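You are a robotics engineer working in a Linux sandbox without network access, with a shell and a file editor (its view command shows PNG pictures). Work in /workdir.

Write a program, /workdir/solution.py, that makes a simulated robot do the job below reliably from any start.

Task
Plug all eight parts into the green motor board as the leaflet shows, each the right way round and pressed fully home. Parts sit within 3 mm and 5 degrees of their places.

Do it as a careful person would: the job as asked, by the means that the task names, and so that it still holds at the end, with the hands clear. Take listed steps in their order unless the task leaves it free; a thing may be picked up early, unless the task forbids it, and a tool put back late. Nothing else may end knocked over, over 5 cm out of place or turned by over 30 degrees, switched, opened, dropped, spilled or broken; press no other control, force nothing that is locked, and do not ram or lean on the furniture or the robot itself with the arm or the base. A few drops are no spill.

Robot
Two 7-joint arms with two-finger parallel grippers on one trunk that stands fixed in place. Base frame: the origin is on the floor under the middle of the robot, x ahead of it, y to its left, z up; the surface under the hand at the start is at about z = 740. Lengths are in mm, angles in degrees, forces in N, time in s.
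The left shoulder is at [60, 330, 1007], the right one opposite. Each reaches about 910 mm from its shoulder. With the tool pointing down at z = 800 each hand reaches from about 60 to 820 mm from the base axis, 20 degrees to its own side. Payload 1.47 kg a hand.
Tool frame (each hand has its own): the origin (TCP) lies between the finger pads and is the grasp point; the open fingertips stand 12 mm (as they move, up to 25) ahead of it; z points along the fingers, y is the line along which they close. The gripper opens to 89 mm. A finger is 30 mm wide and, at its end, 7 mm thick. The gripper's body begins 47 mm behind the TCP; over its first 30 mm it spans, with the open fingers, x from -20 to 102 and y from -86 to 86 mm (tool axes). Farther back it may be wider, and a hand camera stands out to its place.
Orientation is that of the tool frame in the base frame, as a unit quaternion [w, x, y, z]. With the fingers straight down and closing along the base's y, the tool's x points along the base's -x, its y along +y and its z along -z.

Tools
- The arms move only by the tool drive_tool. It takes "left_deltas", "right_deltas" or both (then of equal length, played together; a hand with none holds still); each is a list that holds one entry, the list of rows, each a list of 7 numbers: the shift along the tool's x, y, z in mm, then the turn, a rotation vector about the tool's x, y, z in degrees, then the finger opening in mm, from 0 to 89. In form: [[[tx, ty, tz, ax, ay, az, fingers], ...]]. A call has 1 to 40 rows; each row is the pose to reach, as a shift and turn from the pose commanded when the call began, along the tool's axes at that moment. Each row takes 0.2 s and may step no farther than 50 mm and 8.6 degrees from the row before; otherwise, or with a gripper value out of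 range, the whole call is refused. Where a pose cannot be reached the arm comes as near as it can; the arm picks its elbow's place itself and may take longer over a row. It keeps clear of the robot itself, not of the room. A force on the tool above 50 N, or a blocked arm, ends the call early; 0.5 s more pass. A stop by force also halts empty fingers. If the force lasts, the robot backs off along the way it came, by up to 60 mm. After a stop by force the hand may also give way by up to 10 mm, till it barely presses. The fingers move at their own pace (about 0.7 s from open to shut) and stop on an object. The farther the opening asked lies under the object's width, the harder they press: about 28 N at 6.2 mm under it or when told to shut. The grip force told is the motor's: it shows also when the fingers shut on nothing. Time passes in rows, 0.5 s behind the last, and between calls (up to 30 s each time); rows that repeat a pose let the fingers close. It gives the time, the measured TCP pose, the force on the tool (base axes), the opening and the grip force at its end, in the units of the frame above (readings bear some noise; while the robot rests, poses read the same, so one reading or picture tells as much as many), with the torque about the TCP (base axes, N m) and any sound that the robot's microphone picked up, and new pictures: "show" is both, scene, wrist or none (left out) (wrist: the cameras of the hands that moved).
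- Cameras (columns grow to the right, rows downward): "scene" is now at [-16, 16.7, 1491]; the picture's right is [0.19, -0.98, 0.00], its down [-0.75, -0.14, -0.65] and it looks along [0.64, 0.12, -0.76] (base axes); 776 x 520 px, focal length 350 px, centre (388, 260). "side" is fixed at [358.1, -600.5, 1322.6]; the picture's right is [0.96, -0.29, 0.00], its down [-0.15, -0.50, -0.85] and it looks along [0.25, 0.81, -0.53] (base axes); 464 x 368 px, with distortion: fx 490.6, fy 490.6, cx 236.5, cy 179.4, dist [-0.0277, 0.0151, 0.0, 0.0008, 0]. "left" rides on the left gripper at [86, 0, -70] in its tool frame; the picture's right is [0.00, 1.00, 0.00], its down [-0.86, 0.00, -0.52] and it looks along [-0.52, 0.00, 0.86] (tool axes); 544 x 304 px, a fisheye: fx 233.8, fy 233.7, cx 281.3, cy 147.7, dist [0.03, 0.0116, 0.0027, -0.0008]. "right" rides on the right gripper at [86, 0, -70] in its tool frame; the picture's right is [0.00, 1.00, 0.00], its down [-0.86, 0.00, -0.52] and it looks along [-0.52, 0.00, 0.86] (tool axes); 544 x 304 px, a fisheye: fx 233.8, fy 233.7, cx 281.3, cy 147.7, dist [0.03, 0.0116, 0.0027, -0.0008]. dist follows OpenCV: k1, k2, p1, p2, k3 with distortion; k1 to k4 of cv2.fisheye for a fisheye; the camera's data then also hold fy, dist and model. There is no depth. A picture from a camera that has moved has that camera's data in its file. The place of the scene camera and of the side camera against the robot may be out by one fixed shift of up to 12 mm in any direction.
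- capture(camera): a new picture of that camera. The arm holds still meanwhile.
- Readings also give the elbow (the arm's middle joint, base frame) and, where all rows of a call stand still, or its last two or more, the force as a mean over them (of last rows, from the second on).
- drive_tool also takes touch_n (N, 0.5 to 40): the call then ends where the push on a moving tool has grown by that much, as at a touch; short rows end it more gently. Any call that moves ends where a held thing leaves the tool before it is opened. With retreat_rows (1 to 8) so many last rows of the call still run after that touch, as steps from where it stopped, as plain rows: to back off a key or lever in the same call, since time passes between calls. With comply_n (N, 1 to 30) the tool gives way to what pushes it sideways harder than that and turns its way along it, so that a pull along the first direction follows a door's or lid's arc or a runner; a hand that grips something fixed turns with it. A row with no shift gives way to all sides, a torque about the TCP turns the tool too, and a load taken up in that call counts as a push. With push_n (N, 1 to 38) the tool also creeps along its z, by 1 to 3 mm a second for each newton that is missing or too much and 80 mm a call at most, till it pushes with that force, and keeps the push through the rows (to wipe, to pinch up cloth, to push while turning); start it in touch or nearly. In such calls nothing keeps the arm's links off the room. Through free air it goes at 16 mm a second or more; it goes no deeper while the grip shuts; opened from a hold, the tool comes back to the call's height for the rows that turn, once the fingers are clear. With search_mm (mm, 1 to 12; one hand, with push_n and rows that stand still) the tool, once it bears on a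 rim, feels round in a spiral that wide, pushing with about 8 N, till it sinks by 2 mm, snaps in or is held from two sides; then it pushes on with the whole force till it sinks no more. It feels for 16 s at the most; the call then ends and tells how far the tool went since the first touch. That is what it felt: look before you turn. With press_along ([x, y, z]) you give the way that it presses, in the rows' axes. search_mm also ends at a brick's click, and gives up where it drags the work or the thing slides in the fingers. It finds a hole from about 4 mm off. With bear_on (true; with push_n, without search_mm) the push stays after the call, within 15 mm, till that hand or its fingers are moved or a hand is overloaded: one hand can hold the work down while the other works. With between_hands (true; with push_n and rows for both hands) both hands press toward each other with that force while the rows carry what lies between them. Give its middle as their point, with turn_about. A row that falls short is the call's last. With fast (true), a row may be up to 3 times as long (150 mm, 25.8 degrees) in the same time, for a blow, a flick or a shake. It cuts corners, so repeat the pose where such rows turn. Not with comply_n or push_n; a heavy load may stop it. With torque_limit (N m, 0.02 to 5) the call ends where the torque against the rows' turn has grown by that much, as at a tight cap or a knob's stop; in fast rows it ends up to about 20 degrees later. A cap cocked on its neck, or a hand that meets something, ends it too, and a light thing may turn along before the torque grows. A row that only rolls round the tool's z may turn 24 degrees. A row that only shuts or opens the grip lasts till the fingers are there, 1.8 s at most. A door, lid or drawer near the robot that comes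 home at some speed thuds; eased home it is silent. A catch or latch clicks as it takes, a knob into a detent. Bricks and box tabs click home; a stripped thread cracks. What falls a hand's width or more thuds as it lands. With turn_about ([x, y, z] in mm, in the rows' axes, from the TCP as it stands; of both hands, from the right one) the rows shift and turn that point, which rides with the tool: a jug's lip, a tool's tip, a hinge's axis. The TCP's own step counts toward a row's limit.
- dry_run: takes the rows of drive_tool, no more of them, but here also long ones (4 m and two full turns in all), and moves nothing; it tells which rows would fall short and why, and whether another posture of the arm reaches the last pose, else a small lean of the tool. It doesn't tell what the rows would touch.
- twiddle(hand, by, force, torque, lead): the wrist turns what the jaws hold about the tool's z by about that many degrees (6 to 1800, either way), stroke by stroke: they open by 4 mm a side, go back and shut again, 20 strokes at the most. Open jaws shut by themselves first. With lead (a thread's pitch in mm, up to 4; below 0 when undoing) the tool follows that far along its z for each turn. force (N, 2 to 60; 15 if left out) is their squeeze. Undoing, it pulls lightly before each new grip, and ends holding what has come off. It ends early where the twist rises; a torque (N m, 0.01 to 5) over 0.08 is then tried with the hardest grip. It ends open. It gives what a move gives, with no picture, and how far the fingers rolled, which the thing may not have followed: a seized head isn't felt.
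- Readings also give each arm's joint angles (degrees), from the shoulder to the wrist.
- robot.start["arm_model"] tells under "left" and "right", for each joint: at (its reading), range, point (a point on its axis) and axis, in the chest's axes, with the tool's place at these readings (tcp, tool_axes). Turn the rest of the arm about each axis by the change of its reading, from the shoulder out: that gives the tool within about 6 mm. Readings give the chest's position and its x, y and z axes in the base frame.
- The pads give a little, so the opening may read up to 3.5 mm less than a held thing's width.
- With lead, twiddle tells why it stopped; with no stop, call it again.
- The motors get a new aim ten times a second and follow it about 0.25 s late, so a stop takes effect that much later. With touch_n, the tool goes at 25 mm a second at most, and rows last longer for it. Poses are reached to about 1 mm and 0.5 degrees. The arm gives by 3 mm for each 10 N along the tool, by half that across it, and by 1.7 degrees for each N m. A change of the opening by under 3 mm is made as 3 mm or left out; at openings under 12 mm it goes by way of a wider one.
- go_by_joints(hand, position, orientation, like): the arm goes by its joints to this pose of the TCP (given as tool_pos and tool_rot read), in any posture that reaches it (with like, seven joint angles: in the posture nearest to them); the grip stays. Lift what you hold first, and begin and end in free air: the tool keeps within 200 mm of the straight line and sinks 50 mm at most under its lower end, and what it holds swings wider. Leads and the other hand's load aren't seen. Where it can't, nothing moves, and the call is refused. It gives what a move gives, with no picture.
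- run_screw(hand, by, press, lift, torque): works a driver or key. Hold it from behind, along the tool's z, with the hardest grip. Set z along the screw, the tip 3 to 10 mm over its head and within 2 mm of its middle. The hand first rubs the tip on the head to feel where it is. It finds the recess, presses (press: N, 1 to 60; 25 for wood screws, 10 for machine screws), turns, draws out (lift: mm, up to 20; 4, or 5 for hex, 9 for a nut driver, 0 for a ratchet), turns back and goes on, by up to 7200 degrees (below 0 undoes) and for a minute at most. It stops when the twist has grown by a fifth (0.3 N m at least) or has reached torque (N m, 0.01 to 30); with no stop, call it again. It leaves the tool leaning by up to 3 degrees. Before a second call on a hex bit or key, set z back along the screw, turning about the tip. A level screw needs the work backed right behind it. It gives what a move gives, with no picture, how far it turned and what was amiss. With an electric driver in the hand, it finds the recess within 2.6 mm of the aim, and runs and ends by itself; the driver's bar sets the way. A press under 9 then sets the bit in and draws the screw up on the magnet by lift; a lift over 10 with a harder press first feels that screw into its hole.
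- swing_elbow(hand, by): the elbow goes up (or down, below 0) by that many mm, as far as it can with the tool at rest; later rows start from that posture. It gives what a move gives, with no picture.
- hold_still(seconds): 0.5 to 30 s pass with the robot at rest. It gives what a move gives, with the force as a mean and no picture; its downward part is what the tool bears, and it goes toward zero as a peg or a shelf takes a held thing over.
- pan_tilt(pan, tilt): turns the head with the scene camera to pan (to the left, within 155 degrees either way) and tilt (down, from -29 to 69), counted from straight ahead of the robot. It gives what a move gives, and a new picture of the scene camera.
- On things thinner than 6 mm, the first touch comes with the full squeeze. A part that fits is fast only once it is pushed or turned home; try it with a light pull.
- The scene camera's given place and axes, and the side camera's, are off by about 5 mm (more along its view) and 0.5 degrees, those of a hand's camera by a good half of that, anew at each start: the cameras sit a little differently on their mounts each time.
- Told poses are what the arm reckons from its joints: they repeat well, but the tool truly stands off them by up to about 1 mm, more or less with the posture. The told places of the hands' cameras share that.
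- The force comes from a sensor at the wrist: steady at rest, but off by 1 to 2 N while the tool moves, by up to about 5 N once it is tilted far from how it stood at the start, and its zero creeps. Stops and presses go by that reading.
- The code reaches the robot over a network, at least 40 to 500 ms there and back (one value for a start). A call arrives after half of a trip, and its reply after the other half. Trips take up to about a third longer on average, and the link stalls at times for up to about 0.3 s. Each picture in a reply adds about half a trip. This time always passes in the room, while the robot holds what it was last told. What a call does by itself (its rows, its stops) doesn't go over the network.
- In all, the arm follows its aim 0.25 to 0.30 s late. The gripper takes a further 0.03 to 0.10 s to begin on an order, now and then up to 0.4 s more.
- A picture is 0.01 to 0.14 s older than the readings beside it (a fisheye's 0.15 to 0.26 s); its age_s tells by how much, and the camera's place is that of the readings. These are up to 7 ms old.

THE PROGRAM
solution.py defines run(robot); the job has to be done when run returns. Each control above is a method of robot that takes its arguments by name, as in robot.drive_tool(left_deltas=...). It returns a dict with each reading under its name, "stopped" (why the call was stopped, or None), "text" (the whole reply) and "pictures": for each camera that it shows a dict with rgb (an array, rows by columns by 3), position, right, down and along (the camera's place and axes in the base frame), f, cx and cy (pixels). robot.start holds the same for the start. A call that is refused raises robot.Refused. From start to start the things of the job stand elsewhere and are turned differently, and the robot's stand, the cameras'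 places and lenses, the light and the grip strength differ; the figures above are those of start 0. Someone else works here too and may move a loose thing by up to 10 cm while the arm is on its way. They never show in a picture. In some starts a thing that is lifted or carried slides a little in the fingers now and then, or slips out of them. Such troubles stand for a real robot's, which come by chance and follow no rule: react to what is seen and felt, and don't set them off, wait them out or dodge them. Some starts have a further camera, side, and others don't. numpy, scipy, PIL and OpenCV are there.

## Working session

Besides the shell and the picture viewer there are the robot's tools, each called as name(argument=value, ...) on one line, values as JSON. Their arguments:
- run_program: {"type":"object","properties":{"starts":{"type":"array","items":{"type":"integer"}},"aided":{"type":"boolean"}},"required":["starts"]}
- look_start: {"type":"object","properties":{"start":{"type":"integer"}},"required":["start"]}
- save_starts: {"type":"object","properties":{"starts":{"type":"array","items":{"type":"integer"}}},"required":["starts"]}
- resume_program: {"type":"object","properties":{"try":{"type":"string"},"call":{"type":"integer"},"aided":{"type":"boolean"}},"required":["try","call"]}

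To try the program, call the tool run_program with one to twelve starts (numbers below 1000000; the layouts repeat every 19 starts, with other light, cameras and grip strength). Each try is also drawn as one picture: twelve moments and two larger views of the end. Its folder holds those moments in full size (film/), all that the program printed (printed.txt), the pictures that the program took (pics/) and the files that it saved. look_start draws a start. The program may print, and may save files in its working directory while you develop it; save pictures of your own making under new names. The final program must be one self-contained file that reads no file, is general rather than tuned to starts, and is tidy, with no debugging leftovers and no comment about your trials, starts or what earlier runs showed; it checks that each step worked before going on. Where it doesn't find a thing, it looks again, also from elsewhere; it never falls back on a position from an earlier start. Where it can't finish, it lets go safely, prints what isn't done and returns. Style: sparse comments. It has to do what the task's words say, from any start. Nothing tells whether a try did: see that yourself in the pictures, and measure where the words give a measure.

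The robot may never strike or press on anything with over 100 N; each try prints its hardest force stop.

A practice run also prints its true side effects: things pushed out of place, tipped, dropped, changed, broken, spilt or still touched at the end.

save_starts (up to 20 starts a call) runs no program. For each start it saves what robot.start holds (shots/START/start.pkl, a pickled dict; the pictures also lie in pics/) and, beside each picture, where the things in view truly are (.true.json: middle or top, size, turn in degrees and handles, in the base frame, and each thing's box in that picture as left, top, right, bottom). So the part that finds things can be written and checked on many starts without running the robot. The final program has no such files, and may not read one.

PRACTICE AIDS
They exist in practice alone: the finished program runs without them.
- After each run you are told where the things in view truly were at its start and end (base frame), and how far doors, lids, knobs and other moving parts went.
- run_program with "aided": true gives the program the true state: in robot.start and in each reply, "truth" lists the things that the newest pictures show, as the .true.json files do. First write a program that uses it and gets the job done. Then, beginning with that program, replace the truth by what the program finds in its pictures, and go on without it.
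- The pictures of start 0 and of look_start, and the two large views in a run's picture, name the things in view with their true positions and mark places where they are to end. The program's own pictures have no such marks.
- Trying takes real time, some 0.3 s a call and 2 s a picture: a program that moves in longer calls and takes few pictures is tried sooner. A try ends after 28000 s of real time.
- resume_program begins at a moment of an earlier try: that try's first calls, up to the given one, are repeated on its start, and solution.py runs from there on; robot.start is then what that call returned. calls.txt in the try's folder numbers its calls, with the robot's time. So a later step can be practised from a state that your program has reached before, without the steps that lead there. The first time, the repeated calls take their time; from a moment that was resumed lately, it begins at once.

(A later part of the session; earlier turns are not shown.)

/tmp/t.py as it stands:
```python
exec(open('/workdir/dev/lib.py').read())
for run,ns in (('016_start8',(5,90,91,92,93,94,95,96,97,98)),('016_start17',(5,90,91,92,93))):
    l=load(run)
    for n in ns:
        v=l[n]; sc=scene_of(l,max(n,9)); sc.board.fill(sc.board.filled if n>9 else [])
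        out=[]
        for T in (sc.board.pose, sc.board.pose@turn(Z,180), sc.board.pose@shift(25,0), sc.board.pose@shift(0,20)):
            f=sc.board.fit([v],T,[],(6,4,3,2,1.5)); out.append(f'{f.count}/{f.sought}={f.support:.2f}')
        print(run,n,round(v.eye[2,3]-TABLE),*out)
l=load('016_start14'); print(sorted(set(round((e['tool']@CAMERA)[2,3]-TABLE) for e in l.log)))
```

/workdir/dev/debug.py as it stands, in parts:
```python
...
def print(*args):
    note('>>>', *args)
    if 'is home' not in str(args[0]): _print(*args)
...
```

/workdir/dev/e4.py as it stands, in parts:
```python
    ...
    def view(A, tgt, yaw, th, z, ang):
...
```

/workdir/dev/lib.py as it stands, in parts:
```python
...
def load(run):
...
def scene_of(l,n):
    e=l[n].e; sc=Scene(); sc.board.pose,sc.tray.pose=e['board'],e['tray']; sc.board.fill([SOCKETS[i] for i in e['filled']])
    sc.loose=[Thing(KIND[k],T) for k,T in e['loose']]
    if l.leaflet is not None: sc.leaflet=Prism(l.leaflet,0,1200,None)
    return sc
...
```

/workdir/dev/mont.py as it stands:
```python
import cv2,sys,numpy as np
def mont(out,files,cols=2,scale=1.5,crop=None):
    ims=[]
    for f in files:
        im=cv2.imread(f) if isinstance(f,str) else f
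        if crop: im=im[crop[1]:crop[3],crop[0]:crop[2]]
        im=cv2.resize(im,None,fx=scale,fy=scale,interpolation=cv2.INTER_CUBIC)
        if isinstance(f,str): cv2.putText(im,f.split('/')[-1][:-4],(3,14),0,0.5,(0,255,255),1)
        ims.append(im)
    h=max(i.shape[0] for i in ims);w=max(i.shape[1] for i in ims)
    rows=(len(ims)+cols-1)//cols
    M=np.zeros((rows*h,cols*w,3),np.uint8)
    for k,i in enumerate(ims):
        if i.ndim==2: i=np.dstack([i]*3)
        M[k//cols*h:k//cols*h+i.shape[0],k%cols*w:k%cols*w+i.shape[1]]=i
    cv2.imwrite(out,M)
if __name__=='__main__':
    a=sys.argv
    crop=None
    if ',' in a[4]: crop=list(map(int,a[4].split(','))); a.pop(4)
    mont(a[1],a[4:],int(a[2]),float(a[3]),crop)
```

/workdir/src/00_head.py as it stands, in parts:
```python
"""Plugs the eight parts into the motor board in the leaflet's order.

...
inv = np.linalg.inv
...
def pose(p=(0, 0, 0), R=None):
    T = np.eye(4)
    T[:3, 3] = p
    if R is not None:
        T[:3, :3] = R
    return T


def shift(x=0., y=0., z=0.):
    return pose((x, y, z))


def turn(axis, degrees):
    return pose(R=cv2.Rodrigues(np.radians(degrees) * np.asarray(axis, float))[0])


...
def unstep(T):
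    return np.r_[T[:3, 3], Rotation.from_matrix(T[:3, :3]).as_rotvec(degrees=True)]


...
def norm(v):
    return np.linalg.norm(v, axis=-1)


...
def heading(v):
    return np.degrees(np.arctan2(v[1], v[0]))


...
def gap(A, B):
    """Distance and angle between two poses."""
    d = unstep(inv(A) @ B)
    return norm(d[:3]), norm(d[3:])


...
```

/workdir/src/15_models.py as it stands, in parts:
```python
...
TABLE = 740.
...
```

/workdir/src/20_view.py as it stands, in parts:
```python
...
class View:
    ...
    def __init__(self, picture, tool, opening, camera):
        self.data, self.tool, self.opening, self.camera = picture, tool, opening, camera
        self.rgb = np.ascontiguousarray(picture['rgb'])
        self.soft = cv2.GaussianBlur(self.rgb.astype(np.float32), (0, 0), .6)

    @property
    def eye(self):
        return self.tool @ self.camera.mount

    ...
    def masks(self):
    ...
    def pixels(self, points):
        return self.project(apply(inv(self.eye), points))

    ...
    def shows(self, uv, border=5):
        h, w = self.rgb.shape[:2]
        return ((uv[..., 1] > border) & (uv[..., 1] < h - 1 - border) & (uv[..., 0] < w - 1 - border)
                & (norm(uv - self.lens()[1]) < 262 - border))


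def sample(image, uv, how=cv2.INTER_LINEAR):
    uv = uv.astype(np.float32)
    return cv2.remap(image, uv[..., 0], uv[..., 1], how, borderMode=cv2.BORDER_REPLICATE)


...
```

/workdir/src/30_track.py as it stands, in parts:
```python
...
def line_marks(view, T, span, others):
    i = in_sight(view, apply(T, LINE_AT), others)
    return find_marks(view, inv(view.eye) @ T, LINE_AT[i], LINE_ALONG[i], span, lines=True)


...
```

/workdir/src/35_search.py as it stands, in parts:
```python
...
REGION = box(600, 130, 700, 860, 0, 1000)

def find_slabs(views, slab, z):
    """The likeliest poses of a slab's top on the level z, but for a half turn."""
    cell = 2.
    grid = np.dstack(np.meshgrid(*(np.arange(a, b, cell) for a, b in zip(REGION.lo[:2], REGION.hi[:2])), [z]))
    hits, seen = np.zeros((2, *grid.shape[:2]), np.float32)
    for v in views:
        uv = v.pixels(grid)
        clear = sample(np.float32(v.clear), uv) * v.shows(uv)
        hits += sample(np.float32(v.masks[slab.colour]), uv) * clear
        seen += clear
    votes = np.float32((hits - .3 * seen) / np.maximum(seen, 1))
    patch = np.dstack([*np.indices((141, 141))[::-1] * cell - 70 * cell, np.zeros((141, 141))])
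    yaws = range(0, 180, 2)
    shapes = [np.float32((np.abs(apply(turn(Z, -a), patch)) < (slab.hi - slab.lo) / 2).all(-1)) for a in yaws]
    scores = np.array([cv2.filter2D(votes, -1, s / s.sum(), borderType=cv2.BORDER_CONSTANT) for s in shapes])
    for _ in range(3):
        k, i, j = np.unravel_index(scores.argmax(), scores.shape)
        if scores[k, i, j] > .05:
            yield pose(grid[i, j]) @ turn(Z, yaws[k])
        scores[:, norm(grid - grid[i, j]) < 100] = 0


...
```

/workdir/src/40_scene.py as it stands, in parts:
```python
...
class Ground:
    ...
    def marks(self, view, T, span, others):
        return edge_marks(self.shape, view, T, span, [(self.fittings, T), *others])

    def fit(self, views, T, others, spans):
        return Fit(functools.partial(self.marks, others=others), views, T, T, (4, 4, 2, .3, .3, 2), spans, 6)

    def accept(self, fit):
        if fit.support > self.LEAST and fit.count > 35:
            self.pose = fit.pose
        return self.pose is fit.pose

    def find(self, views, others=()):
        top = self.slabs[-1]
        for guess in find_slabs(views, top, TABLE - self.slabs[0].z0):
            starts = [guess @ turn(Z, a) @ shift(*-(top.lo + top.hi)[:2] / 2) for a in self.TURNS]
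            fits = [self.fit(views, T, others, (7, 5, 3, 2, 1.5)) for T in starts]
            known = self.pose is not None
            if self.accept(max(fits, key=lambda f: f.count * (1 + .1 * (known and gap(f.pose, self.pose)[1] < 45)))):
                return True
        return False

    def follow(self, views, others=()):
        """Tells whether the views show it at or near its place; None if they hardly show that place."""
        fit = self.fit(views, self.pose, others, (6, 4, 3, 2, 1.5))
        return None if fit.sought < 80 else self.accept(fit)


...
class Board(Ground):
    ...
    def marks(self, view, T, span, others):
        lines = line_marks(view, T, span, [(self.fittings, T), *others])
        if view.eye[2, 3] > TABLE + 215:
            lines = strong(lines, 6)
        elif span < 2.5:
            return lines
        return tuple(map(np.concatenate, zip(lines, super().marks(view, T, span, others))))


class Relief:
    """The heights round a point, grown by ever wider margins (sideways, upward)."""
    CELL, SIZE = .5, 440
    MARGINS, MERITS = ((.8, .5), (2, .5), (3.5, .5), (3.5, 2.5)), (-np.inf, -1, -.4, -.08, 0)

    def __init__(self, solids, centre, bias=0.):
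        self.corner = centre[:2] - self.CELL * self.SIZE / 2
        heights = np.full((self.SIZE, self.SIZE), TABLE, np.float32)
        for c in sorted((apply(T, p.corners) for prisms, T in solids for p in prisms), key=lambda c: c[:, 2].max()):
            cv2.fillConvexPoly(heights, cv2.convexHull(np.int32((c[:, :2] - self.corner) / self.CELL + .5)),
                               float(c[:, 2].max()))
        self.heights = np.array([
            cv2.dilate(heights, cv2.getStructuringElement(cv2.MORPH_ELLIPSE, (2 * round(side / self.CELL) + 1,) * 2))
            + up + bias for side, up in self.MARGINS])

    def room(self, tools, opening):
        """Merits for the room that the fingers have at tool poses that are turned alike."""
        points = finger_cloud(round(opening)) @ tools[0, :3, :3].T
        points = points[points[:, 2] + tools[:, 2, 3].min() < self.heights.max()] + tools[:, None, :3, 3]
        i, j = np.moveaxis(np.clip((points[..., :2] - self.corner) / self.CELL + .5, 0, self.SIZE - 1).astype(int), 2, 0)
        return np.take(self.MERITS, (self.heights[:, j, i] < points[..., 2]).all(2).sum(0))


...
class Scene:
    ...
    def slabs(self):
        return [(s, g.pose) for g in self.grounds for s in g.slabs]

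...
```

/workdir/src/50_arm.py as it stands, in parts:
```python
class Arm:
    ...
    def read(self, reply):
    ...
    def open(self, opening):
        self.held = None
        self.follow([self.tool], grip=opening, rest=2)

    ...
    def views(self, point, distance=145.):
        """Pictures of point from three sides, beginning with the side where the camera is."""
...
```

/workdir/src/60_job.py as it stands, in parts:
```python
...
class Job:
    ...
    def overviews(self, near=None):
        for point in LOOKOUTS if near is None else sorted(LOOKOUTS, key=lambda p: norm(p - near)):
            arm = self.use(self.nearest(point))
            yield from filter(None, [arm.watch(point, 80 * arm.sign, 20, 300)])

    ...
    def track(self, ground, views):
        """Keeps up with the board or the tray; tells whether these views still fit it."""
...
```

```bash
cd /workdir && cat src/60_job.py
```

```text
# ---------------------------------------------------------------- the job

LOOKOUTS = [np.array([x, y, TABLE + 15]) for x, y in (
    (540, 190), (560, -70), (440, 60), (620, 60), (600, 330), (420, 330), (420, -180), (680, -130))]
Plan = collections.namedtuple('Plan', 'merit arm grip tool then')


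class Job:
    def __init__(self, robot):
        self.robot, self.scene = robot, Scene()
        self.board = self.scene.board
        self.arms = [Arm(robot, side, self.scene) for side in ('left', 'right')]
        self.failed = collections.Counter()
        self.examined = None

    def other(self, arm):
        return self.arms[arm is self.arms[0]]

    def nearest(self, point):
        return min(self.arms, key=lambda arm: arm.distance(point))

    def use(self, arm):
        self.other(arm).park()
        return arm

    # ------------------------------------------------------------ looking

    def calibrate(self, arm):
        for x, y in ((390, 200), (350, 120), (370, 60)):
            spot = aim((x, arm.sign * y, TABLE + 65), 0)
            arm.jump(raised(spot, 90))
            views = []
            for opening in (89, 35):
                arm.move(spot, grip=opening, rest=4)
                views.append(arm.look())
            arm.move(raised(spot, 90), grip=89)
            if calibrate(arm.camera, views) > .85:
                return arm.jump(arm.home)
        raise Trouble(f'the {arm.side} camera could not be calibrated')

    def overviews(self, near=None):
        for point in LOOKOUTS if near is None else sorted(LOOKOUTS, key=lambda p: norm(p - near)):
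            arm = self.use(self.nearest(point))
            yield from filter(None, [arm.watch(point, 80 * arm.sign, 20, 300)])

    def survey(self):
        views = []
        for view in self.overviews():
            views.append(view)
            missing = [g for g in self.scene.grounds if g.pose is None and not g.find([view])]
            if len(views) > 1 and not missing:
                return self.scene.find_leaflet(views)
        raise Trouble('the board or the tray was not found')

    def track(self, ground, views):
        """Keeps up with the board or the tray; tells whether these views still fit it."""
        others = [t.solid for t in self.scene.loose]
        if ground.follow(views, others) is not False:
            return True
        print(f'The {ground.NAME} has been moved.')
        if not ground.find(views[-1:]) and not any(ground.find([v]) for v in self.overviews(ground.pose[:3, 3])):
            raise Trouble(f'the {ground.NAME} was not found')
        return False

    def close_views(self, arm, point, distance=145.):
        for _ in range(3):
            views = self.use(arm).views(point, distance)
            if len(views) < 2:
                raise Trouble(f'the {arm.side} hand cannot see that place')
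            if all(self.track(g, views) for g in self.scene.grounds if norm(g.pose[:3, 3] - point) < 170):
                break
        return views

    def examine(self, arm, point, kind):
        self.scene.update(self.close_views(arm, point), point, kind)
        thing = self.scene.closest(kind, point, 70)
        if thing and norm((thing.middle - point)[:2]) < 25:
            self.examined = arm, thing
        note('examine', arm.side, kind.name, thing and (thing.middle, angle(thing.pose[:3, 2], Z), thing.trust))
        return thing

    def hints(self, kind):
        """Places to look for a part, the likeliest first."""
        scene = self.scene
        last, scene.hint = scene.hint, None
        if last is not None:
            yield np.r_[last[:2], scene.level(last) + 10]
        for view in self.overviews(scene.tray.pose[:3, 3] if last is None else last):
            for ground in scene.grounds:
                if norm((ground.pose - view.tool)[:2, 3]) < 150:
                    self.track(ground, [view])
            scene.forget(kind, np.zeros(3), np.inf)
            evidence = scene.evidence([view])
            things = [recognise(kind, evidence, seed, scene.level, ()) for seed in evidence[0].blobs(kind)
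                      if scene.clear(seed[None], 0)]
            for thing in sorted((t for t in things if t and t.trust > .08), key=lambda t: -t.trust)[:3]:
                yield thing.middle

    def locate(self, socket):
        kind, home = socket.kind, apply(self.board.pose, socket.pose[:3, 3])
        if self.scene.hint is None and self.scene.closest(kind, home):
            return self.scene.closest(kind, home)
        for point in self.hints(kind):
            arm = self.nearest(home)
            thing = self.examine(arm if arm.distance(point) < 690 else self.nearest(point), point, kind)
            if thing:
                return thing
        raise Trouble(f'no {kind.name} was found')

    def feel_hold(self, arm, view, fresh=False):
        """Where the picture shows the held part, in the tool's frame.

        One picture doesn't tell depth: a fresh hold is corrected across the ray, a later one along the fingers.
        """
        kind, ray = arm.held.kind, arm.held.middle - arm.camera.mount[:3, 3]
        axes = (view.tool @ turn(Y, -angle(ray, Z) if fresh else 90))[:3, :3]
        fit, free = (fit_part(kind, [view], view.tool @ arm.held.pose, spread, axes=axes, margin=-.3, spans=(7, 5, 3, 2, 1.5))
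                     for spread in ((1 if fresh else 3, .4, .02, .02, .02, .02), (4, .4, 2, .1, 8, .1)))
        note('hold', fit.moved[:2], fit.support, fit.count, 'free', free.moved, free.support, arm.opening)
        if fit.support < max(.3, .65 * free.support) or norm(fit.moved[:3]) > (2.5 if fresh else 5):
            raise Trouble(f'the {kind.name} has shifted in the fingers')
        if fresh or abs(fit.moved[0]) > 1.5:
            arm.held.pose = inv(view.tool) @ fit.pose
        return inv(view.tool) @ fit.pose

    # ------------------------------------------------------------ planning

    def seats(self, arm, socket, but=None, among=True):
        """Each grip's merit for putting the part into the socket, and the tool's pose when it is home."""
        G, home = grips(socket.kind), self.board.pose @ socket.pose
        merit, tools = G.options(arm, raised(home, 2), self.scene.relief(home[:3, 3], but),
                                 among & np.isfinite(G.seating))
        inward = (self.board.pose - home)[:3, 3] / 75
        return merit + G.seating + .1 * (tools[:, :3, 0] @ inward - norm(inward)), shift(z=-2) @ tools

    def plan(self, thing, socket, arms):
        """The best of: take it and put it in; pass it to the other hand; set it down at a handier place."""
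        G, relief, plans = grips(thing.kind), self.scene.around(thing), []
        seats = {arm: self.seats(arm, socket, thing)[0] for arm in self.arms}
        upright = thing.pose[2, 2] > .7 and thing.kind is not FUSE
        prospect = max((s + G.merit).max() for s in seats.values()) if upright else .7
        for arm in arms:
            merit, tools = G.options(arm, thing.pose, relief)
            merit += G.merit
            for rows in G.families:
                merit[rows] -= .25 * self.failed[arm, thing.kind, rows[0]]
            i = np.argmax(merit + seats[arm])
            plans.append(Plan(merit[i] + seats[arm][i], arm, i, tools[i],
                              functools.partial(self.insert, arm, socket, i)))
            i = np.argmax(merit)
            plans.append(Plan(min(merit[i], prospect) - .8, arm, i, tools[i],
                              functools.partial(self.set_down, arm, socket)))
            if thing.pose[2, 2] < .7:
                plans += self.plan_pass(arm, socket, merit, tools, seats[self.other(arm)])
        best = max(plans, key=lambda p: p.merit)
        note('plans', [(round(p.merit, 2), p.arm.side, p.then.func.__name__) for p in plans])
        if best.merit == -np.inf:
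            self.scene.forget(thing.kind, thing.middle)
            raise Trouble(f'there is no grip for the {thing.kind.name}')
        return best

    def plan_pass(self, giver, socket, merit, tools, seats):
        G = grips(socket.kind)
        takes = np.where(G.upper, G.merit + np.maximum(seats, -np.inf if socket.kind is FUSE else -1.5), -np.inf)
        pairs = itertools.product(G.leaders(np.where(G.lower, merit, -np.inf), 6), G.leaders(takes, 8))
        for give, take in sorted(pairs, key=lambda p: -merit[p[0]] - takes[p[1]]):
            if not G.clash(give, take):
                T = meeting(giver, self.other(giver), G.poses[give], G.poses[take])
                if T is not None:
                    then = functools.partial(self.pass_over, giver, socket, T, take, np.isfinite(seats[take]))
                    return [Plan(min(merit[give], takes[take]), giver, give, tools[give], then)]
        return []

    # ------------------------------------------------------------ handling

    def grasp(self, arm, kind, i, tool, deeper=0.):
        """From a little way off, closes on the part with grip i at that tool pose, or deeper as far as it goes."""
        G = grips(kind)
        arm.move(tool @ shift(z=-22), grip=G.width[i] + SLACK, pace=10)
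        short = arm.feel(tool, pace=2.5)
        if short and short > 2.5:
            arm.move(arm.tool @ shift(z=-25), pace=10)
            raise Trouble(f'the fingers met something at the {kind.name}')
        if short is None and (deeper or gap(arm.tool, tool)[0] > .6):
            arm.feel(raised(tool, -deeper), pace=.6)
        arm.follow([arm.tool], grip=0, rest=3)
        off = unstep(inv(arm.tool) @ tool)
        note('grasp', G.width[i], arm.opening, short, off)
        if not -2.5 < arm.opening - G.width[i] < 2:
            arm.open(max(arm.opening, G.width[i]) + SLACK)
            arm.move(arm.tool @ shift(z=-25), pace=10)
            raise Trouble(f'the {kind.name} was not gripped as meant')
        arm.held, arm.width = Thing(kind, step(off * (1, 0, 1, 0, 1, 0)) @ inv(G.poses[i])), arm.opening

    def pick(self, thing, plan):
        arm, kind = plan.arm, thing.kind
        arm.travel(plan.tool @ shift(z=-40), grips(kind).width[plan.grip] + SLACK + 24)
        view = arm.look()
        self.scene.loose.remove(thing)
        self.scene.hint = thing.middle
        fit = fit_part(kind, [view], thing.pose, (1.5, 1.5, .2, .2, .2, 2), self.scene.solids())
        share = likeness(kind, self.scene.evidence([view]), fit.pose)[1]
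        note('pick', fit.moved, fit.support, share)
        if share * (.5 + fit.support) < min(.2, thing.trust / 2) or norm(fit.moved[:3]) > 3:
            raise Trouble(f'the {kind.name} has been moved')
        flat = np.ptp(apply(thing.pose, kind.cloud)[:, 2]) < 9
        self.grasp(arm, kind, plan.grip, fit.pose @ inv(thing.pose) @ plan.tool, 3.5 * flat)
        self.feel_hold(arm, arm.look(), True)

    def set_down(self, arm, socket):
        """Puts the held part on the bare table, turned to suit the hand that is to take it next."""
        held, scene = arm.held, self.scene
        kind, ways = held.kind, []
        for rest, spin in itertools.product(kind.rests, kind.spins):
            tilt = angle((rest @ spin @ inv(held.pose))[:3, 2], -Z)
            ways.append((tilt - 30 * (rest[2, 2] > .99), rest @ spin))
        rest = min(ways, key=lambda w: w[0])[1]
        G, taker = grips(kind), self.nearest(apply(self.board.pose, socket.pose[:3, 3]))
        next_grip = G.poses[np.argmax(self.seats(taker, socket)[0] + G.merit)] if rest[2, 2] > .99 else None
        for spot in sorted(scene.free_spots(), key=lambda p: norm(p - arm.tool[:3, 3])):
            ways = []
            for yaw in range(0, 360, 15):
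                T = pose(spot) @ turn(Z, yaw) @ rest
                tool = T @ inv(held.pose)
                twists = [abs(wrap(heading(tool[:, 0]) - arm.outward(spot)))]
                if next_grip is not None:
                    twists.append(abs(wrap(heading((T @ next_grip)[:, 0]) - taker.outward(spot))))
                ways.append((max(*twists, 100) + .1 * gap(tool, arm.tool)[1], T, tool))
            for _, T, tool in sorted(ways, key=lambda w: w[0]):
                if arm.reaches(raised(tool, 15)):
                    self.use(arm).travel(raised(tool, 40))
                    arm.move(raised(tool, 14), pace=12)
                    arm.feel(raised(tool, -12))
                    arm.open(arm.width + SLACK + 8)
                    scene.hint = apply(T, kind.middle)
                    return arm.move(arm.tool @ shift(z=-35), pace=8)
        raise Trouble('there is no free place on the table')

    def pass_over(self, giver, socket, T, take, inserts):
        """Hands the part, held by its foot, to the other hand, which takes it by its head."""
        taker, kind = self.other(giver), socket.kind
        G, offer = grips(kind), T @ inv(giver.held.pose)
        giver.move(giver.lifted(giver.tool), pace=12)
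        giver.travel(aim((400, 210 * giver.sign, TABLE + 90), heading(giver.tool[:, 0])))
        taker.travel(T @ G.poses[take] @ shift(z=-170), 60)
        giver.travel(offer @ shift(z=-70))
        giver.move(offer, pace=15)
        held = self.feel_hold(giver, giver.look())
        views = []
        for offset in TAKER_VIEWS:
            taker.move(giver.tool @ held @ G.poses[take] @ offset)
            views.append(taker.look())
        cover = fingers(giver.opening)
        fit = Fit(lambda v, T, span: edge_marks(kind.shape, v, T, span, [(cover, T @ inv(held))]), views,
                  giver.tool @ held, pose(apply(giver.tool @ held, kind.middle), giver.tool[:3, :3]),
                  (3, 3, 3, 1, 2, 1), (8, 6, 4, 3, 2, 1.5))
        note('pass', fit.moved, fit.support, fit.count)
        if fit.support < .4:
            raise Trouble(f'the {kind.name} was not seen in the other hand')
        self.grasp(taker, kind, take, fit.pose @ G.poses[take])
        giver.open(giver.width + SLACK + 8)
        giver.move(giver.tool @ shift(z=-70), pace=12)
        taker.move(taker.tool @ shift(z=-40), pace=12)
        giver.move(giver.tool @ shift(z=-50))
        giver.park()
        self.feel_hold(taker, taker.look(), True)
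        return self.insert(taker, socket, take) if inserts else self.set_down(taker, socket)

    def sight(self, arm):
        """One picture of both the held part and the board; gives the part's pose in the tool's frame."""
        view = arm.look()
        held = self.feel_hold(arm, view)
        others = [(arm.held.kind.prisms, view.tool @ held)]
        if not self.board.follow([view], others) and not self.board.find([view], others):
            raise Trouble('the board is not where it was')
        return held

    def approach(self, arm, socket, i):
        """Brings the part over its socket; gives its home in the board's frame."""
        G = grips(socket.kind)
        for _ in range(3):
            merit, tools = self.seats(arm, socket, among=np.arange(len(G.merit)) == i)
            if merit[i] == -np.inf:
                break
            before = self.board.pose
            self.use(arm).travel(raised(tools[i], 35))
            self.sight(arm)
            if np.all(np.array(gap(before, self.board.pose)) < (12, 4)):
                return inv(before) @ tools[i] @ inv(G.poses[i])
        raise Trouble('the socket cannot be reached with this grip')

    def insert(self, arm, socket, i):
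        kind, home = socket.kind, self.approach(arm, socket, i)
        held, misses = arm.held.pose, iter(((.9, 0), (-.9, 0), (0, .9), (0, -.9), None))

        def goal(high):
            return self.board.pose @ shift(*aside, kind.travel + high) @ home @ inv(held)

        def foot():
            return (inv(self.board.pose @ shift(z=kind.travel) @ home) @ arm.tool @ held)[:3, 3]

        aside = (0, 0)
        arm.move(goal(10), pace=10)
        for _ in range(7):
            held = self.sight(arm)
            arm.move(goal(4), pace=4)
            if norm(foot()[:2] - aside) > .8:
                arm.move(goal(4))
            arm.feel(goal(-3 - kind.lead), pace=.8)
            touch = foot()[2]
            note('touch', foot())
            if -1.2 - kind.lead < touch < 2.8:
                snapped = arm.bear(42 if grips(kind).backed[i] else 26, arm.tool[2, 3] - touch - kind.travel - 2)
                print('seat', kind.name, snapped, arm.force[2])
                arm.unload()
                held = self.feel_hold(arm, arm.look()) if not snapped else held
                note('foot', foot())
                if snapped or foot()[2] < min(touch, .8) - 1.5 or not self.lift(arm):
                    return self.release(arm, socket, snapped)
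                aside = next(misses)
                if aside is None:
                    break
            else:
                ray = apply(held, kind.middle) - arm.camera.mount[:3, 3]
                arm.held.pose = pose(ray / ray[2] * (touch - .9 + kind.lead * (touch < 0))) @ held
            arm.move(raised(arm.tool, max(1, 7 - foot()[2])), pace=4)
        raise Trouble(f'the {kind.name} does not go into its socket')

    def lift(self, arm):
        """Lifts the held part a little; if it sticks fast, puts the hand back and tells so."""
        start = arm.tool
        arm.follow([raised(start, 9)], pace=1.5, rest=1)
        note('lift', arm.force - arm.tare)
        if (arm.force - arm.tare)[2] > -3:
            return True
        arm.bear(5)
        return False

    def release(self, arm, socket, snapped):
        arm.unload()
        arm.open(arm.width + SLACK + 2)
        self.scene.hint = arm.tool[:3, 3].copy()
        arm.move(arm.tool @ shift(z=-25), pace=8)
        if not snapped:
            self.press(arm, socket)

    def press(self, arm, socket):
        """Presses a part that stands in its socket home with the fingertips."""
        kind, home = socket.kind, self.board.pose @ socket.pose
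        crown = apply(home, kind.crown)
        relief = Relief([(self.board.fittings + socket.part, self.board.pose)], crown)
        ways = []
        for lean, azimuth, x in itertools.product((0, 6, 12, 18), range(0, 360, 15), (0, -8, 8)):
            if kind.straddle and (x or azimuth % 180):
                continue
            T = turn(turn(Z, arm.outward(crown))[:3, 1], -lean) @ aim((0, 0, 0), heading(home[:, 0]) + azimuth)
            corner = np.sign(T[2, :2].round(2)) * (15, 3)
            T = pose(crown) @ T @ shift(corner[0] or x, corner[1], -tip_reach(kind.straddle))
            room = relief.room(raised(T, 3 + 2 * bool(kind.straddle))[None], kind.straddle)[0]
            cost = .05 * lean + 20 * abs(T[2, 0]) + .02 * abs(x) + .3 * abs(np.sin(np.radians(azimuth)))
            ways.append((cost + .002 * gap(T, arm.tool)[1] - room, T))
        tool = next((T for cost, T in sorted(ways, key=lambda w: w[0])
                     if cost < np.inf and arm.reaches(T) and arm.reaches(raised(T, 30))), None)
        if tool is None:
            raise Trouble(f'the {kind.name} cannot be pressed')
        self.use(arm).travel(raised(tool, kind.travel + 8), kind.straddle)
        arm.move(raised(tool, kind.travel + 8), pace=10, rest=2)
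        short = arm.feel(raised(tool, -4), pace=1.5)
        if short is not None and short < kind.travel + 7:
            snapped = arm.bear(46, tool[2, 3] - 5)
            print('press', kind.name, snapped, short - 4, arm.tool[2, 3] - tool[2, 3], arm.force[2])
            arm.unload()
        arm.follow([arm.tool], grip=kind.straddle and kind.straddle + 5, rest=2)
        arm.move(raised(arm.tool, 25), pace=10)

    # ------------------------------------------------------------ the steps

    def fetch(self, socket):
        thing = self.locate(socket)
        plan = self.plan(thing, socket, self.arms)
        if self.examined != (plan.arm, thing):
            thing = self.examine(plan.arm, thing.middle, socket.kind)
            if thing is None:
                raise Trouble(f'the {socket.kind.name} has been moved')
            plan = self.plan(thing, socket, [plan.arm])
        family = next(rows[0] for rows in grips(thing.kind).families if plan.grip in rows)
        self.failed[plan.arm, thing.kind, family] += 1
        self.pick(thing, plan)
        if self.lift(plan.arm):
            plan.then()
        else:
            self.release(plan.arm, socket, plan.arm.bear(26))
        self.failed[plan.arm, thing.kind, family] -= 1

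    def is_home(self, socket, arm):
        """Looks at a socket, and presses again a part that stands in it but is not home."""
        for presses in (2, 1, 0):
            point = apply(self.board.pose @ socket.pose, socket.kind.middle)
            off = self.scene.misfit(socket, self.close_views(arm, point))
            if off is None or norm(off[:2]) > 3 or norm(off[3:]) > 14:
                return False
            if norm(off[:2]) < 1.6 and abs(off[2]) < 1.5 and norm(off[3:]) < 4:
                return True
            if presses:
                self.press(arm, socket)
        return False

    def recover(self, socket):
        """Draws the hands apart and sets down what they still hold."""
        for arm in sorted(self.arms, key=lambda a: a.held is not None):
            if gap(arm.tool, arm.home)[0] < 10:
                continue
            try:
                arm.unload()
                if arm.held and not self.other(arm).held:
                    self.set_down(arm, socket)
                else:
                    arm.open(min(89, max(arm.opening, arm.width) + SLACK))
                    arm.follow([arm.tool @ shift(z=-50)], pace=12)
                    if self.other(arm).held:
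                        arm.follow([arm.tool @ shift(z=-70)])
            except (Trouble, self.robot.Refused) as trouble:
                print(f'While letting go: {trouble}.')

    def plug(self, socket):
        for _ in range(14):
            try:
                home = apply(self.board.pose, socket.pose[:3, 3])
                if self.scene.hint is not None and norm((self.scene.hint - home)[:2]) < 25:
                    if self.is_home(socket, min(self.arms, key=lambda a: norm(a.tool[:3, 3] - home))):
                        self.board.fill(self.board.filled + [socket])
                        self.scene.hint = None
                        return True
                self.fetch(socket)
            except (Trouble, self.robot.Refused) as trouble:
                print(f'Trying again: {trouble}.')
                self.recover(socket)
        return False

    def work(self):
        for arm in self.arms:
            self.calibrate(arm)
        self.survey()
        for number, socket in enumerate(SOCKETS, 1):
            if not self.plug(socket):
                raise Trouble(f'the {socket.kind.name} could not be plugged in')
            print(f'{number}: the {socket.kind.name} is home.')


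def run(robot):
    job = Job(robot)
    try:
        job.work()
    except (Trouble, robot.Refused) as trouble:
        print(f'Stopped: {trouble}.')
    for arm in job.arms:
        arm.park()
```

```bash
cd /workdir && cat dev/debug.py dev/lib.py dev/mk.sh; ls dev runs | head -120
```

```text
import pickle, time, traceback
np.set_printoptions(precision=1, suppress=True, linewidth=200)
_LOG, _job, _notes = [], [], open('notes.txt', 'w')
_print = print
def _fmt(a):
    if isinstance(a, (float, np.floating)): return '%.2f' % a
    if isinstance(a, (tuple, list)): return '(' + ' '.join(map(_fmt, a)) + ')'
    return str(a)
def note(*args):
    _notes.write('%3d %3d ' % (_calls[0], len(_LOG)) + ' '.join(map(_fmt, args)) + '\n'); _notes.flush()
def print(*args):
    note('>>>', *args)
    if 'is home' not in str(args[0]): _print(*args)
_calls = [0]
_read = Arm.read
def read(self, reply):
    if reply is not self.robot.start: _calls[0] += 1
    if reply.get('stopped') and 'as much as was asked' not in reply['stopped']: note('STOP', reply['stopped'][:160])
    for line in reply['text'].split('\n'):
        if 'sound' in line or 'heard' in line: note('SOUND', line[:150])
    _read(self, reply)
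Arm.read = read
_look = Arm.look
def look(self):
    v = _look(self)
    sc = self.scene
    _LOG.append(dict(side=self.side, data=v.data, tool=v.tool, opening=v.opening, truth=self.reply.get('truth'), call=_calls[0],
                     held=self.held and (self.held.kind.name, self.held.pose.copy()), board=sc.board.pose, tray=sc.tray.pose,
                     filled=[SOCKETS.index(s) for s in sc.board.filled], loose=[(t.kind.name, t.pose) for t in sc.loose]))
    if self.held and self.reply.get('truth'):
        k = self.held.kind; c = apply(v.tool @ self.held.pose, (0, 0, max(p.z1 for p in k.prisms) / 2))
        t = [t for t in self.reply['truth'] if t['name'] == k.name]
        if t:
            t = min(t, key=lambda t: norm(c - t['centre']))
            note('    true-in-hand', v.tool[:3, :3].T @ (t['centre'] - c), 'tilt', t['tilt'], round(angle((v.tool @ self.held.pose)[:3, 2], Z)))
    return v
Arm.look = look
_moves = open('moves.txt', 'w')
_follow = Arm.follow
def follow(self, path, *a, **k):
    before = self.tool
    try: return _follow(self, path, *a, **k)
    finally:
        _moves.write('%3d %s %s want %s off %s F %s q %s open %.1f | %s\n' % (
            _calls[0], self.side[0], {x: y for x, y in k.items() if x != 'press_along'}, unstep(inv(before) @ path[-1]), unstep(inv(path[-1]) @ self.tool),
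            self.force, self.joints.round().astype(int), self.opening, ' '.join(self.reply['text'].split('clock')[0].split())[:300])); _moves.flush()
Arm.follow = follow
_jump = Arm.jump
def jump(self, goal):
    note('jump', self.side, goal[:3, 3], self.joints.round()); _jump(self, goal)
Arm.jump = jump
_init = Job.__init__
def init(self, robot): _init(self, robot); _job.append(self)
Job.__init__ = init
_run = run
def run(robot):
    t0 = time.process_time()
    try: _run(robot)
    except Exception: _print(traceback.format_exc()[-900:]); note(traceback.format_exc())
    j = _job[0]
    _print('filled', len(j.board.filled), 'calls', _calls[0], 'pics', len(_LOG), 'cpu', round(time.process_time() - t0))
    for e in _LOG: e['data'] = dict(e['data'], rgb=cv2.imencode('.png', np.ascontiguousarray(e['data']['rgb']))[1])
    pickle.dump(dict(log=_LOG, cams={a.side: (a.camera.error, a.camera.white) for a in j.arms},
                     leaflet=j.scene.leaflet and j.scene.leaflet.outline), open('log.pkl', 'wb'))
import glob,pickle,sys,os
sys.path.insert(0,'/workdir/dev')
for _f in sorted(glob.glob('/workdir/src/*.py')):
    exec(compile(open(_f).read(),_f,'exec'))
from mont import mont
os.chdir('/workdir')
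np.set_printoptions(precision=2,suppress=True,linewidth=170)
def crop(view,c,half=(60,48),k=4,gamma=.7):
    c=np.round(c).astype(int)
    im=cv2.copyMakeBorder(view.rgb[...,::-1],200,200,200,200,0)[c[1]+200-half[1]:c[1]+200+half[1],c[0]+200-half[0]:c[0]+200+half[0]]
    im=cv2.resize((255*(im/255.)**gamma).astype(np.uint8),None,fx=k,fy=k,interpolation=cv2.INTER_CUBIC)
    def dots(uv,col):
        for u in (uv-c+half+.5)*k-.5: cv2.circle(im,(int(u[0]*16),int(u[1]*16)),16,col,-1,cv2.LINE_AA,4)
    return im,dots
def load12(s):
    log=pickle.load(open(f'/workdir/runs/012_start{s}/log.pkl','rb')); out=[]; cams={}
    for side in ('left','right'):
        cams[side]=Camera()
        sup=calibrate(cams[side],[View(e[2],e[3],e[4],cams[side]) for e in log if e[0]==side and e[1]=='fingers'])
        cams[side].sup=sup
    for e in log:
        v=View(e[2],e[3],e[4],cams[e[0]]); v.tag,v.side,v.truth=e[1],e[0],e[5]; out.append(v)
    return out,cams
KIND={k.name:k for k in KINDS}
def load(run):
    d=pickle.load(open(f'/workdir/runs/{run}/log.pkl','rb')); cams={}
    for s,(e,w) in d['cams'].items(): cams[s]=Camera(e); cams[s].white=w
    class L(dict):
        def __missing__(self,n):
            e=d['log'][n-1]
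            v=View(dict(e['data'],rgb=cv2.imdecode(e['data']['rgb'],1)),e['tool'],e['opening'],cams[e['side']])
            v.e=e; v.truth=e['truth']; v.side=e['side']; self[n]=v; return v
    l=L(); l.n=len(d['log']); l.cams=cams; l.leaflet=d['leaflet']; l.log=d['log']
    return l
def scene_of(l,n):
    e=l[n].e; sc=Scene(); sc.board.pose,sc.tray.pose=e['board'],e['tray']; sc.board.fill([SOCKETS[i] for i in e['filled']])
    sc.loose=[Thing(KIND[k],T) for k,T in e['loose']]
    if l.leaflet is not None: sc.leaflet=Prism(l.leaflet,0,1200,None)
    return sc
def truth(v,name): return [(t['centre'],t.get('turn'),t.get('tilt')) for t in v.truth or [] if t['name']==name]
#!/bin/bash
# debug build: sources + hooks
cd /workdir; cat src/*.py dev/debug.py "$@" > solution.py; python3 -m py_compile solution.py
dev:
b17.pkl
base.py
bb2.py
bundle_board.py
cal.py
cals.pkl
cam.py
debug.py
e1.py
e10.py
e11.py
e2.py
e3.py
e4.py
e5.py
e6.py
e7.py
e8.py
e9.py
fit_board.py
fit_parts.py
fp.npy
kin.py
lib.py
mk.sh
mont.py
scene0.pkl
scene13.pkl
scene14.pkl
scene15.pkl
scene16.pkl
scene6.pkl
scene7.pkl
scene8.pkl
shapefit.py
t.py
t2.py

runs:
002_start13
003_start13
004_start10
005_start17
006_start17
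007_start17
008_start17
009_start17
010_start17
011_start17
012_start0
012_start13
012_start14
012_start15
012_start16
012_start6
012_start7
012_start8
013_start0
014_start0
015_start0
016_start14
016_start17
016_start8
017_start14
018_start17
019_start0
```

View /workdir/start0/pics/000_scene.png

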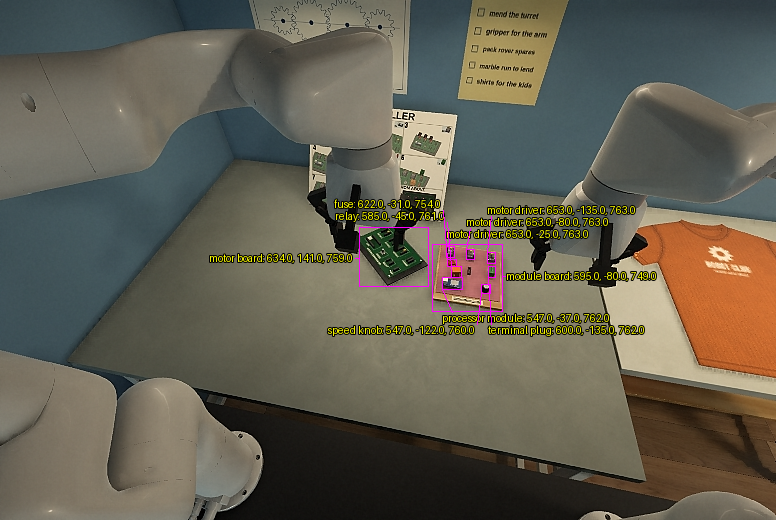

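```bash
cd /workdir && cat dev/t.py; ls runs/016_start17 | head -20; cat runs/016_start17/printed.txt | head -50
```

```text
from lib import *
import time
class R: pass
for kind in KINDS:
    t0=time.time(); G=grips(kind); print(kind.name,len(G.poses),len(G.families),G.lower.sum(),G.upper.sum(),np.isfinite(G.seating).sum(),round(time.time()-t0,1))
def desc(G,i):
    T=G.poses[i]@shift(z=tip_reach(G.width[i])); return 'w%.0f tip%s z%s m%.2f'%(G.width[i],T[:3,3].round(1),T[:3,2].round(2),G.merit[i])
for s in map(int,sys.argv[1:]):
    r=R(); r.start=pickle.load(open(f'shots/{s}/start.pkl','rb'))
    sc=Scene(); sc.board.pose,sc.tray.pose,L=pickle.load(open(f'dev/scene{s}.pkl','rb'))
    sc.loose=[Thing([k for k in KINDS if k.name==n][0],P) for n,P in L]
    arms=[Arm(r,x,sc) for x in ('left','right')]
    print('start',s)
    for n,sock in enumerate(SOCKETS):
        th=[t for t in sc.loose if t.kind is sock.kind]
        if not th: continue
        th=th[0]; G=grips(sock.kind); t0=time.time()
        S=sc.board.pose@sock.pose
        pick=[G.options(a,th.pose,sc.relief(th.middle,th))[0] for a in arms]
        seat=[G.options(a,raised(S,2),sc.relief(S[:3,3]),np.isfinite(G.seating))[0]+G.seating for a in arms]
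        tot=[p+q+G.merit for p,q in zip(pick,seat)]
        print(' ',sock.kind.name[:6],'pick',[round((p+G.merit).max(),2) for p in pick],'seat',[round((p+G.merit).max(),2) for p in seat],'direct',[round(p.max(),2) for p in tot],desc(G,np.argmax(np.max(tot,0) if np.isfinite(tot).any() else np.max(pick,0)+G.merit)),round(time.time()-t0,1))
        if th.pose[2,2]<.5:
            for gi,ti in ((1,0),(0,1)):
                gs=G.leaders(np.where(G.lower,pick[gi]+G.merit,-np.inf),4); ts=G.leaders(np.where(G.upper,seat[ti]+G.merit,-np.inf),3)
                for g in gs[:2]:
                  for t in ts[:2]:
                    t0=time.time(); cl=G.clash(g,t); M=None if cl else meeting(arms[gi],arms[ti],G.poses[g],G.poses[t])
                    print('      ',gi,desc(G,g),round(pick[gi][g],2),'|',desc(G,t),cl,M is not None and (M[2,3],(M@G.poses[g])[:3,2].round(1),(M@G.poses[t])[:3,2].round(1)),round(time.time()-t0,1))
        sc.loose.remove(th); sc.board.fill(sc.board.filled+[sock])
calls.txt
film
film.png
log.pkl
moves.txt
notes.txt
pics
printed.txt
solution.py
seat processor module False 38 28.0
seat motor driver True 28 27.7
seat motor driver True 32 27.7
seat motor driver True 32 28.1
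seat relay True 24 28.3
seat fuse True 20 27.8
Trying again: the terminal plug slipped out.
The board has been moved.
seat terminal plug True 20 27.7
seat speed knob False 38 28.0
filled 8 calls 438 pics 128 cpu 123
```

```bash
cd /workdir && python3 - <<'E'
import re
p='src/40_scene.py'; s=open(p).read()
old=s[s.index("    def find(self, views, others=()):"):s.index("    def follow(self, views, others=()):")]
new='''    def find(self, view, others=()):
        """Searches the picture for it; from far off, it is taken to be near its last place and heading."""
        top = self.slabs[-1]
        for guess in find_slabs(view, top, TABLE - self.slabs[0].z0):
            starts = [guess @ turn(Z, a) @ shift(*-(top.lo + top.hi)[:2] / 2) for a in self.TURNS]
            if view.far and self.pose is not None:
                starts = [T for T in starts if np.all(np.array(gap(T, self.pose)) < (200, 180 / len(starts)))]
            fits = [self.fit([view], T, others, (7, 5, 3, 2, 1.5)) for T in starts]
            if fits and self.accept(max(fits, key=lambda f: f.count)):
                return True
        return False

'''
s=s.replace(old,new)
old=s[s.index("        lines = line_marks(view, T, span, [(self.fittings, T), *others])"):s.index("class Relief:")]
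new='''        if view.far and self.filled:
            return super().marks(view, T, span, others)
        lines = line_marks(view, T, span, [(self.fittings, T), *others])
        return lines if span < 2.5 else tuple(map(np.concatenate, zip(lines, super().marks(view, T, span, others))))


'''
s=s.replace(old,new)
open(p,'w').write(s)
p='src/35_search.py'; s=open(p).read()
old=s[s.index("def find_slabs"):s.index("    patch = np.dstack")]
new='''def find_slabs(view, slab, z):
    """The likeliest poses of a slab's top on the level z, but for a half turn."""
    cell = 2.
    grid = np.dstack(np.meshgrid(*(np.arange(a, b, cell) for a, b in zip(REGION.lo[:2], REGION.hi[:2])), [z]))
    uv = view.pixels(grid)
    votes = sample(np.float32((view.masks[slab.colour] - .3) * view.clear), uv) * view.shows(uv)
'''
s=s.replace(old,new)
open(p,'w').write(s)
p='src/20_view.py'; s=open(p).read()
s=s.replace('''        self.soft = cv2.GaussianBlur(self.rgb.astype(np.float32), (0, 0), .6)
''','''        self.soft = cv2.GaussianBlur(self.rgb.astype(np.float32), (0, 0), .6)
        self.far = self.eye[2, 3] > TABLE + 215
''')
open(p,'w').write(s)
p='src/60_job.py'; s=open(p).read()
s=s.replace("not g.find([view])]","not g.find(view)]")
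s=s.replace("if not ground.find(views[-1:]) and not any(ground.find([v]) for v in self.overviews(ground.pose[:3, 3])):",
 "if not any(map(ground.find, itertools.chain(views, self.overviews(ground.pose[:3, 3])))):")
s=s.replace("                    self.track(ground, [view])","                    ground.find(view)")
s=s.replace("not self.board.find([view], others)","not self.board.find(view, others)")
open(p,'w').write(s)
E
cat > dev/t3.py <<'E'
from lib import *
import time
for run in ('016_start17','016_start8','016_start14','013_start0'):
    l=load(run); prev=None
    for n in range(1,l.n+1):
        e=l.log[n-1]
        for t in e['truth'] or []:
            if t['name']=='motor board':
                c=np.r_[t['centre'],t['turn']]
                if prev is None or norm(c-prev)>2: print(run,n,'board true',c); prev=c
        if e['tool'][2,3]<860 or e['board'] is None: continue
        v=l[n]
        if not v.far: continue
        for gi in (0,1):
          for d in ((0,0,0),(60,-50,20)):
            sc=scene_of(l,n); g=sc.grounds[gi]; P=g.pose
            if P is None or norm((P-v.tool)[:2,3])>150: continue
            g.pose=P@shift(*d[:2])@turn(Z,d[2]); t0=time.time(); ok=g.find(v)
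            print('  ',n,g.NAME,len(sc.board.filled),ok,unstep(inv(P)@g.pose),round(time.time()-t0,1))
E
export OMP_NUM_THREADS=1 OPENBLAS_NUM_THREADS=1; python3 dev/t3.py
```

```text
Traceback (most recent call last):
  File "/workdir/dev/t3.py", line 9, in <module>
    c=np.r_[t['centre'],t['turn']]
                        ~^^^^^^^^
KeyError: 'turn'
```

```bash
cd /workdir && sed -i "s/t\['turn'\]\]/t.get('turn',0)]/" dev/t3.py; export OMP_NUM_THREADS=1 OPENBLAS_NUM_THREADS=1; python3 dev/t3.py; python3 - <<'E'
import pickle
d=pickle.load(open('/workdir/runs/016_start8/log.pkl','rb'))
for t in d['log'][20]['truth']: print(t)
E
```

```text
016_start17 1 board true [543. 213. 759.   0.]
   9 tray 0 True [ 0.21  0.6  -0.07  0.05 -0.07  0.05] 0.7
   9 tray 0 True [ 0.21  0.6  -0.07  0.05 -0.07  0.05] 0.6
   21 tray 1 True [-0.62  0.97 -1.82  0.13 -0.74  0.27] 0.6
   21 tray 1 True [-0.62  0.97 -1.82  0.13 -0.74  0.27] 0.6
   90 board 6 True [-9.67  2.8  -9.47 -0.19 -0.14  0.16] 0.7
   90 board 6 True [-9.67  2.8  -9.47 -0.19 -0.14  0.16] 0.6
   91 board 6 True [-23.32   2.78  -8.79  -0.1   -0.05   0.18] 0.6
   91 board 6 True [-23.32   2.78  -8.79  -0.1   -0.05   0.18] 0.6
   92 board 6 True [-28.24   1.55  -1.41   0.15   0.12  -0.49] 0.6
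   92 board 6 True [-28.24   1.55  -1.41   0.15   0.12  -0.49] 0.6
   94 tray 6 True [-1.43  0.89 -0.1   1.09 -0.41  0.39] 0.6
   94 tray 6 True [-1.43  0.89 -0.1   1.09 -0.41  0.39] 0.7
016_start8 1 board true [598. 236. 759.   0.]
   9 tray 0 True [ 1.03  1.16 -0.8  -0.08 -0.1  -0.08] 0.6
   9 tray 0 True [ 1.03  1.16 -0.8  -0.08 -0.1  -0.08] 0.6
   21 tray 1 True [-0.58  0.88 -1.48 -0.06 -0.64 -0.04] 0.6
   21 tray 1 True [-0.58  0.88 -1.48 -0.06 -0.64 -0.04] 0.6
   90 board 6 False [ 0.  0.  0.  0. -0. -0.] 0.6
   90 board 6 False [ 60. -50.   0.   0.   0.  20.] 0.6
   91 board 6 False [ 0.  0.  0.  0. -0. -0.] 0.7
   91 board 6 False [ 60. -50.   0.   0.   0.  20.] 0.6
   92 board 6 False [ 0.  0.  0.  0. -0. -0.] 0.6
   92 board 6 False [ 60. -50.   0.   0.   0.  20.] 0.6
   93 tray 6 True [-0.77  0.23  1.1   0.5  -0.73  0.38] 0.6
   93 tray 6 True [-0.77  0.23  1.1   0.5  -0.73  0.38] 0.6
   96 tray 6 True [ 0.01  1.16 -1.05  0.07 -0.73  0.14] 0.7
   96 tray 6 True [ 0.01  1.16 -1.05  0.07 -0.73  0.14] 0.7
   97 tray 6 True [-1.45  0.52 -1.07 -0.33 -1.08  0.19] 0.6
   97 tray 6 True [-1.45  0.52 -1.07 -0.33 -1.08  0.19] 0.6
   99 tray 6 True [-0.03  1.16 -1.09 -0.02 -0.72  0.2 ] 0.7
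   99 tray 6 True [-0.03  1.16 -1.09 -0.02 -0.72  0.2 ] 0.6
   103 tray 6 True [ 0.86  0.43 -1.35  0.55 -0.26  0.04] 0.6
   103 tray 6 True [ 0.86  0.43 -1.35  0.55 -0.26  0.04] 0.6
   107 tray 6 True [ 0.48  0.64 -1.52  0.63 -0.17  0.11] 0.7
   107 tray 6 True [ 0.48  0.64 -1.52  0.63 -0.17  0.11] 0.6
   111 tray 6 True [ 0.51  0.49 -1.53  0.36 -0.32  0.01] 0.6
   111 tray 6 True [ 0.51  0.49 -1.53  0.36 -0.32  0.01] 0.6
   115 tray 6 True [ 0.72  0.27 -0.94  0.42 -0.74  0.05] 0.7
   115 tray 6 True [ 0.72  0.27 -0.94  0.42 -0.74  0.05] 0.6
016_start14 1 board true [613.  69. 759.   0.]
   9 tray 0 True [-0.42 -0.19  0.07 -0.8  -0.17  0.06] 0.6
   9 tray 0 True [-0.42 -0.19  0.07 -0.8  -0.17  0.06] 0.6
016_start14 38 board true [617.  64. 781.   0.]
016_start14 39 board true [527.  77. 759.   0.]
016_start14 71 board true [528.  73. 778.   0.]
016_start14 72 board true [505.  44. 759.   0.]
   87 tray 1 True [-2.09  0.41 -1.36 -0.05 -0.53  0.01] 0.6
   87 tray 1 True [-2.09  0.41 -1.36 -0.05 -0.53  0.01] 0.6
   140 board 5 False [0. 0. 0. 0. 0. 0.] 0.6
   140 board 5 False [ 60. -50.   0.   0.   0.  20.] 0.6
   164 board 5 False [ 0.  0.  0. -0. -0.  0.] 0.6
   164 board 5 False [ 60. -50.   0.  -0.   0.  20.] 0.6
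   165 board 5 False [ 0.  0.  0. -0. -0.  0.] 0.6
   165 board 5 False [ 60. -50.   0.  -0.   0.  20.] 0.6
   166 board 5 False [ 0.  0.  0. -0. -0.  0.] 0.6
   166 board 5 False [ 60. -50.   0.  -0.   0.  20.] 0.6
   167 board 5 False [ 0.  0.  0. -0. -0.  0.] 0.6
   167 board 5 False [ 60. -50.   0.  -0.   0.  20.] 0.6
013_start0 1 board true [634. 141. 759.   0.]
   7 tray 0 True [-0.12 -0.68 -0.14 -0.3   0.13  0.  ] 0.6
   7 tray 0 True [-0.12 -0.68 -0.14 -0.3   0.13  0.  ] 0.6
013_start0 21 board true [632. 142. 759.   0.]
   24 tray 1 True [-0.62  0.37 -2.04 -0.22 -0.64  0.38] 0.6
   24 tray 1 True [-0.62  0.37 -2.04 -0.22 -0.64  0.38] 0.6
013_start0 47 board true [630. 143. 759.   0.]
013_start0 83 board true [627. 144. 759.   0.]
013_start0 158 board true [622. 146. 759.   0.]
{'name': 'motor board', 'centre': [598.0, 236.0, 759.0], 'size': [190.0, 130.0, 37.0], 'yaw': -33.0, 'tilt': 0, 'foot_top_z': [740.0, 777.0]}
{'name': 'processor module', 'centre': [545.0, 241.0, 771.0], 'size': [49.0, 24.0, 21.0], 'yaw': -33.0, 'tilt': 1, 'foot_top_z': [760.0, 782.0]}
{'name': 'motor driver', 'centre': [653.0, 25.0, 763.0], 'size': [20.0, 30.0, 23.0], 'yaw': -90.0, 'tilt': 0, 'foot_top_z': [752.0, 775.0]}
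{'name': 'motor driver', 'centre': [653.0, -30.0, 763.0], 'size': [20.0, 30.0, 23.0], 'yaw': -90.0, 'tilt': 0, 'foot_top_z': [752.0, 775.0]}
{'name': 'motor driver', 'centre': [653.0, -85.0, 763.0], 'size': [20.0, 30.0, 23.0], 'yaw': -90.0, 'tilt': 0, 'foot_top_z': [752.0, 775.0]}
{'name': 'relay', 'centre': [600.0, 25.0, 767.0], 'size': [22.0, 18.0, 30.0], 'yaw': -90.0, 'tilt': 0, 'foot_top_z': [752.0, 782.0]}
{'name': 'fuse', 'centre': [600.0, -30.0, 762.0], 'size': [6.0, 19.0, 20.0], 'yaw': -90.0, 'tilt': 0, 'foot_top_z': [752.0, 772.0]}
{'name': 'terminal plug', 'centre': [601.0, -63.0, 759.0], 'size': [15.0, 22.0, 21.0], 'yaw': -60.0, 'tilt': 90, 'foot_top_z': [752.0, 767.0]}
{'name': 'speed knob', 'centre': [551.0, -54.0, 760.0], 'size': [18.0, 18.0, 17.0], 'yaw': -175.0, 'tilt': 0, 'foot_top_z': [752.0, 769.0]}
{'name': 'module board', 'centre': [595.0, -30.0, 749.0], 'size': [170.0, 190.0, 18.0], 'yaw': -90.0, 'tilt': 0, 'foot_top_z': [740.0, 758.0]}
{'name': 'controller leaflet', 'centre': [848.0, 224.0, 873.0], 'size': [420.0, 193.0, 265.0], 'yaw': -86.0, 'tilt': 0, 'foot_top_z': [740.0, 1005.0]}
```

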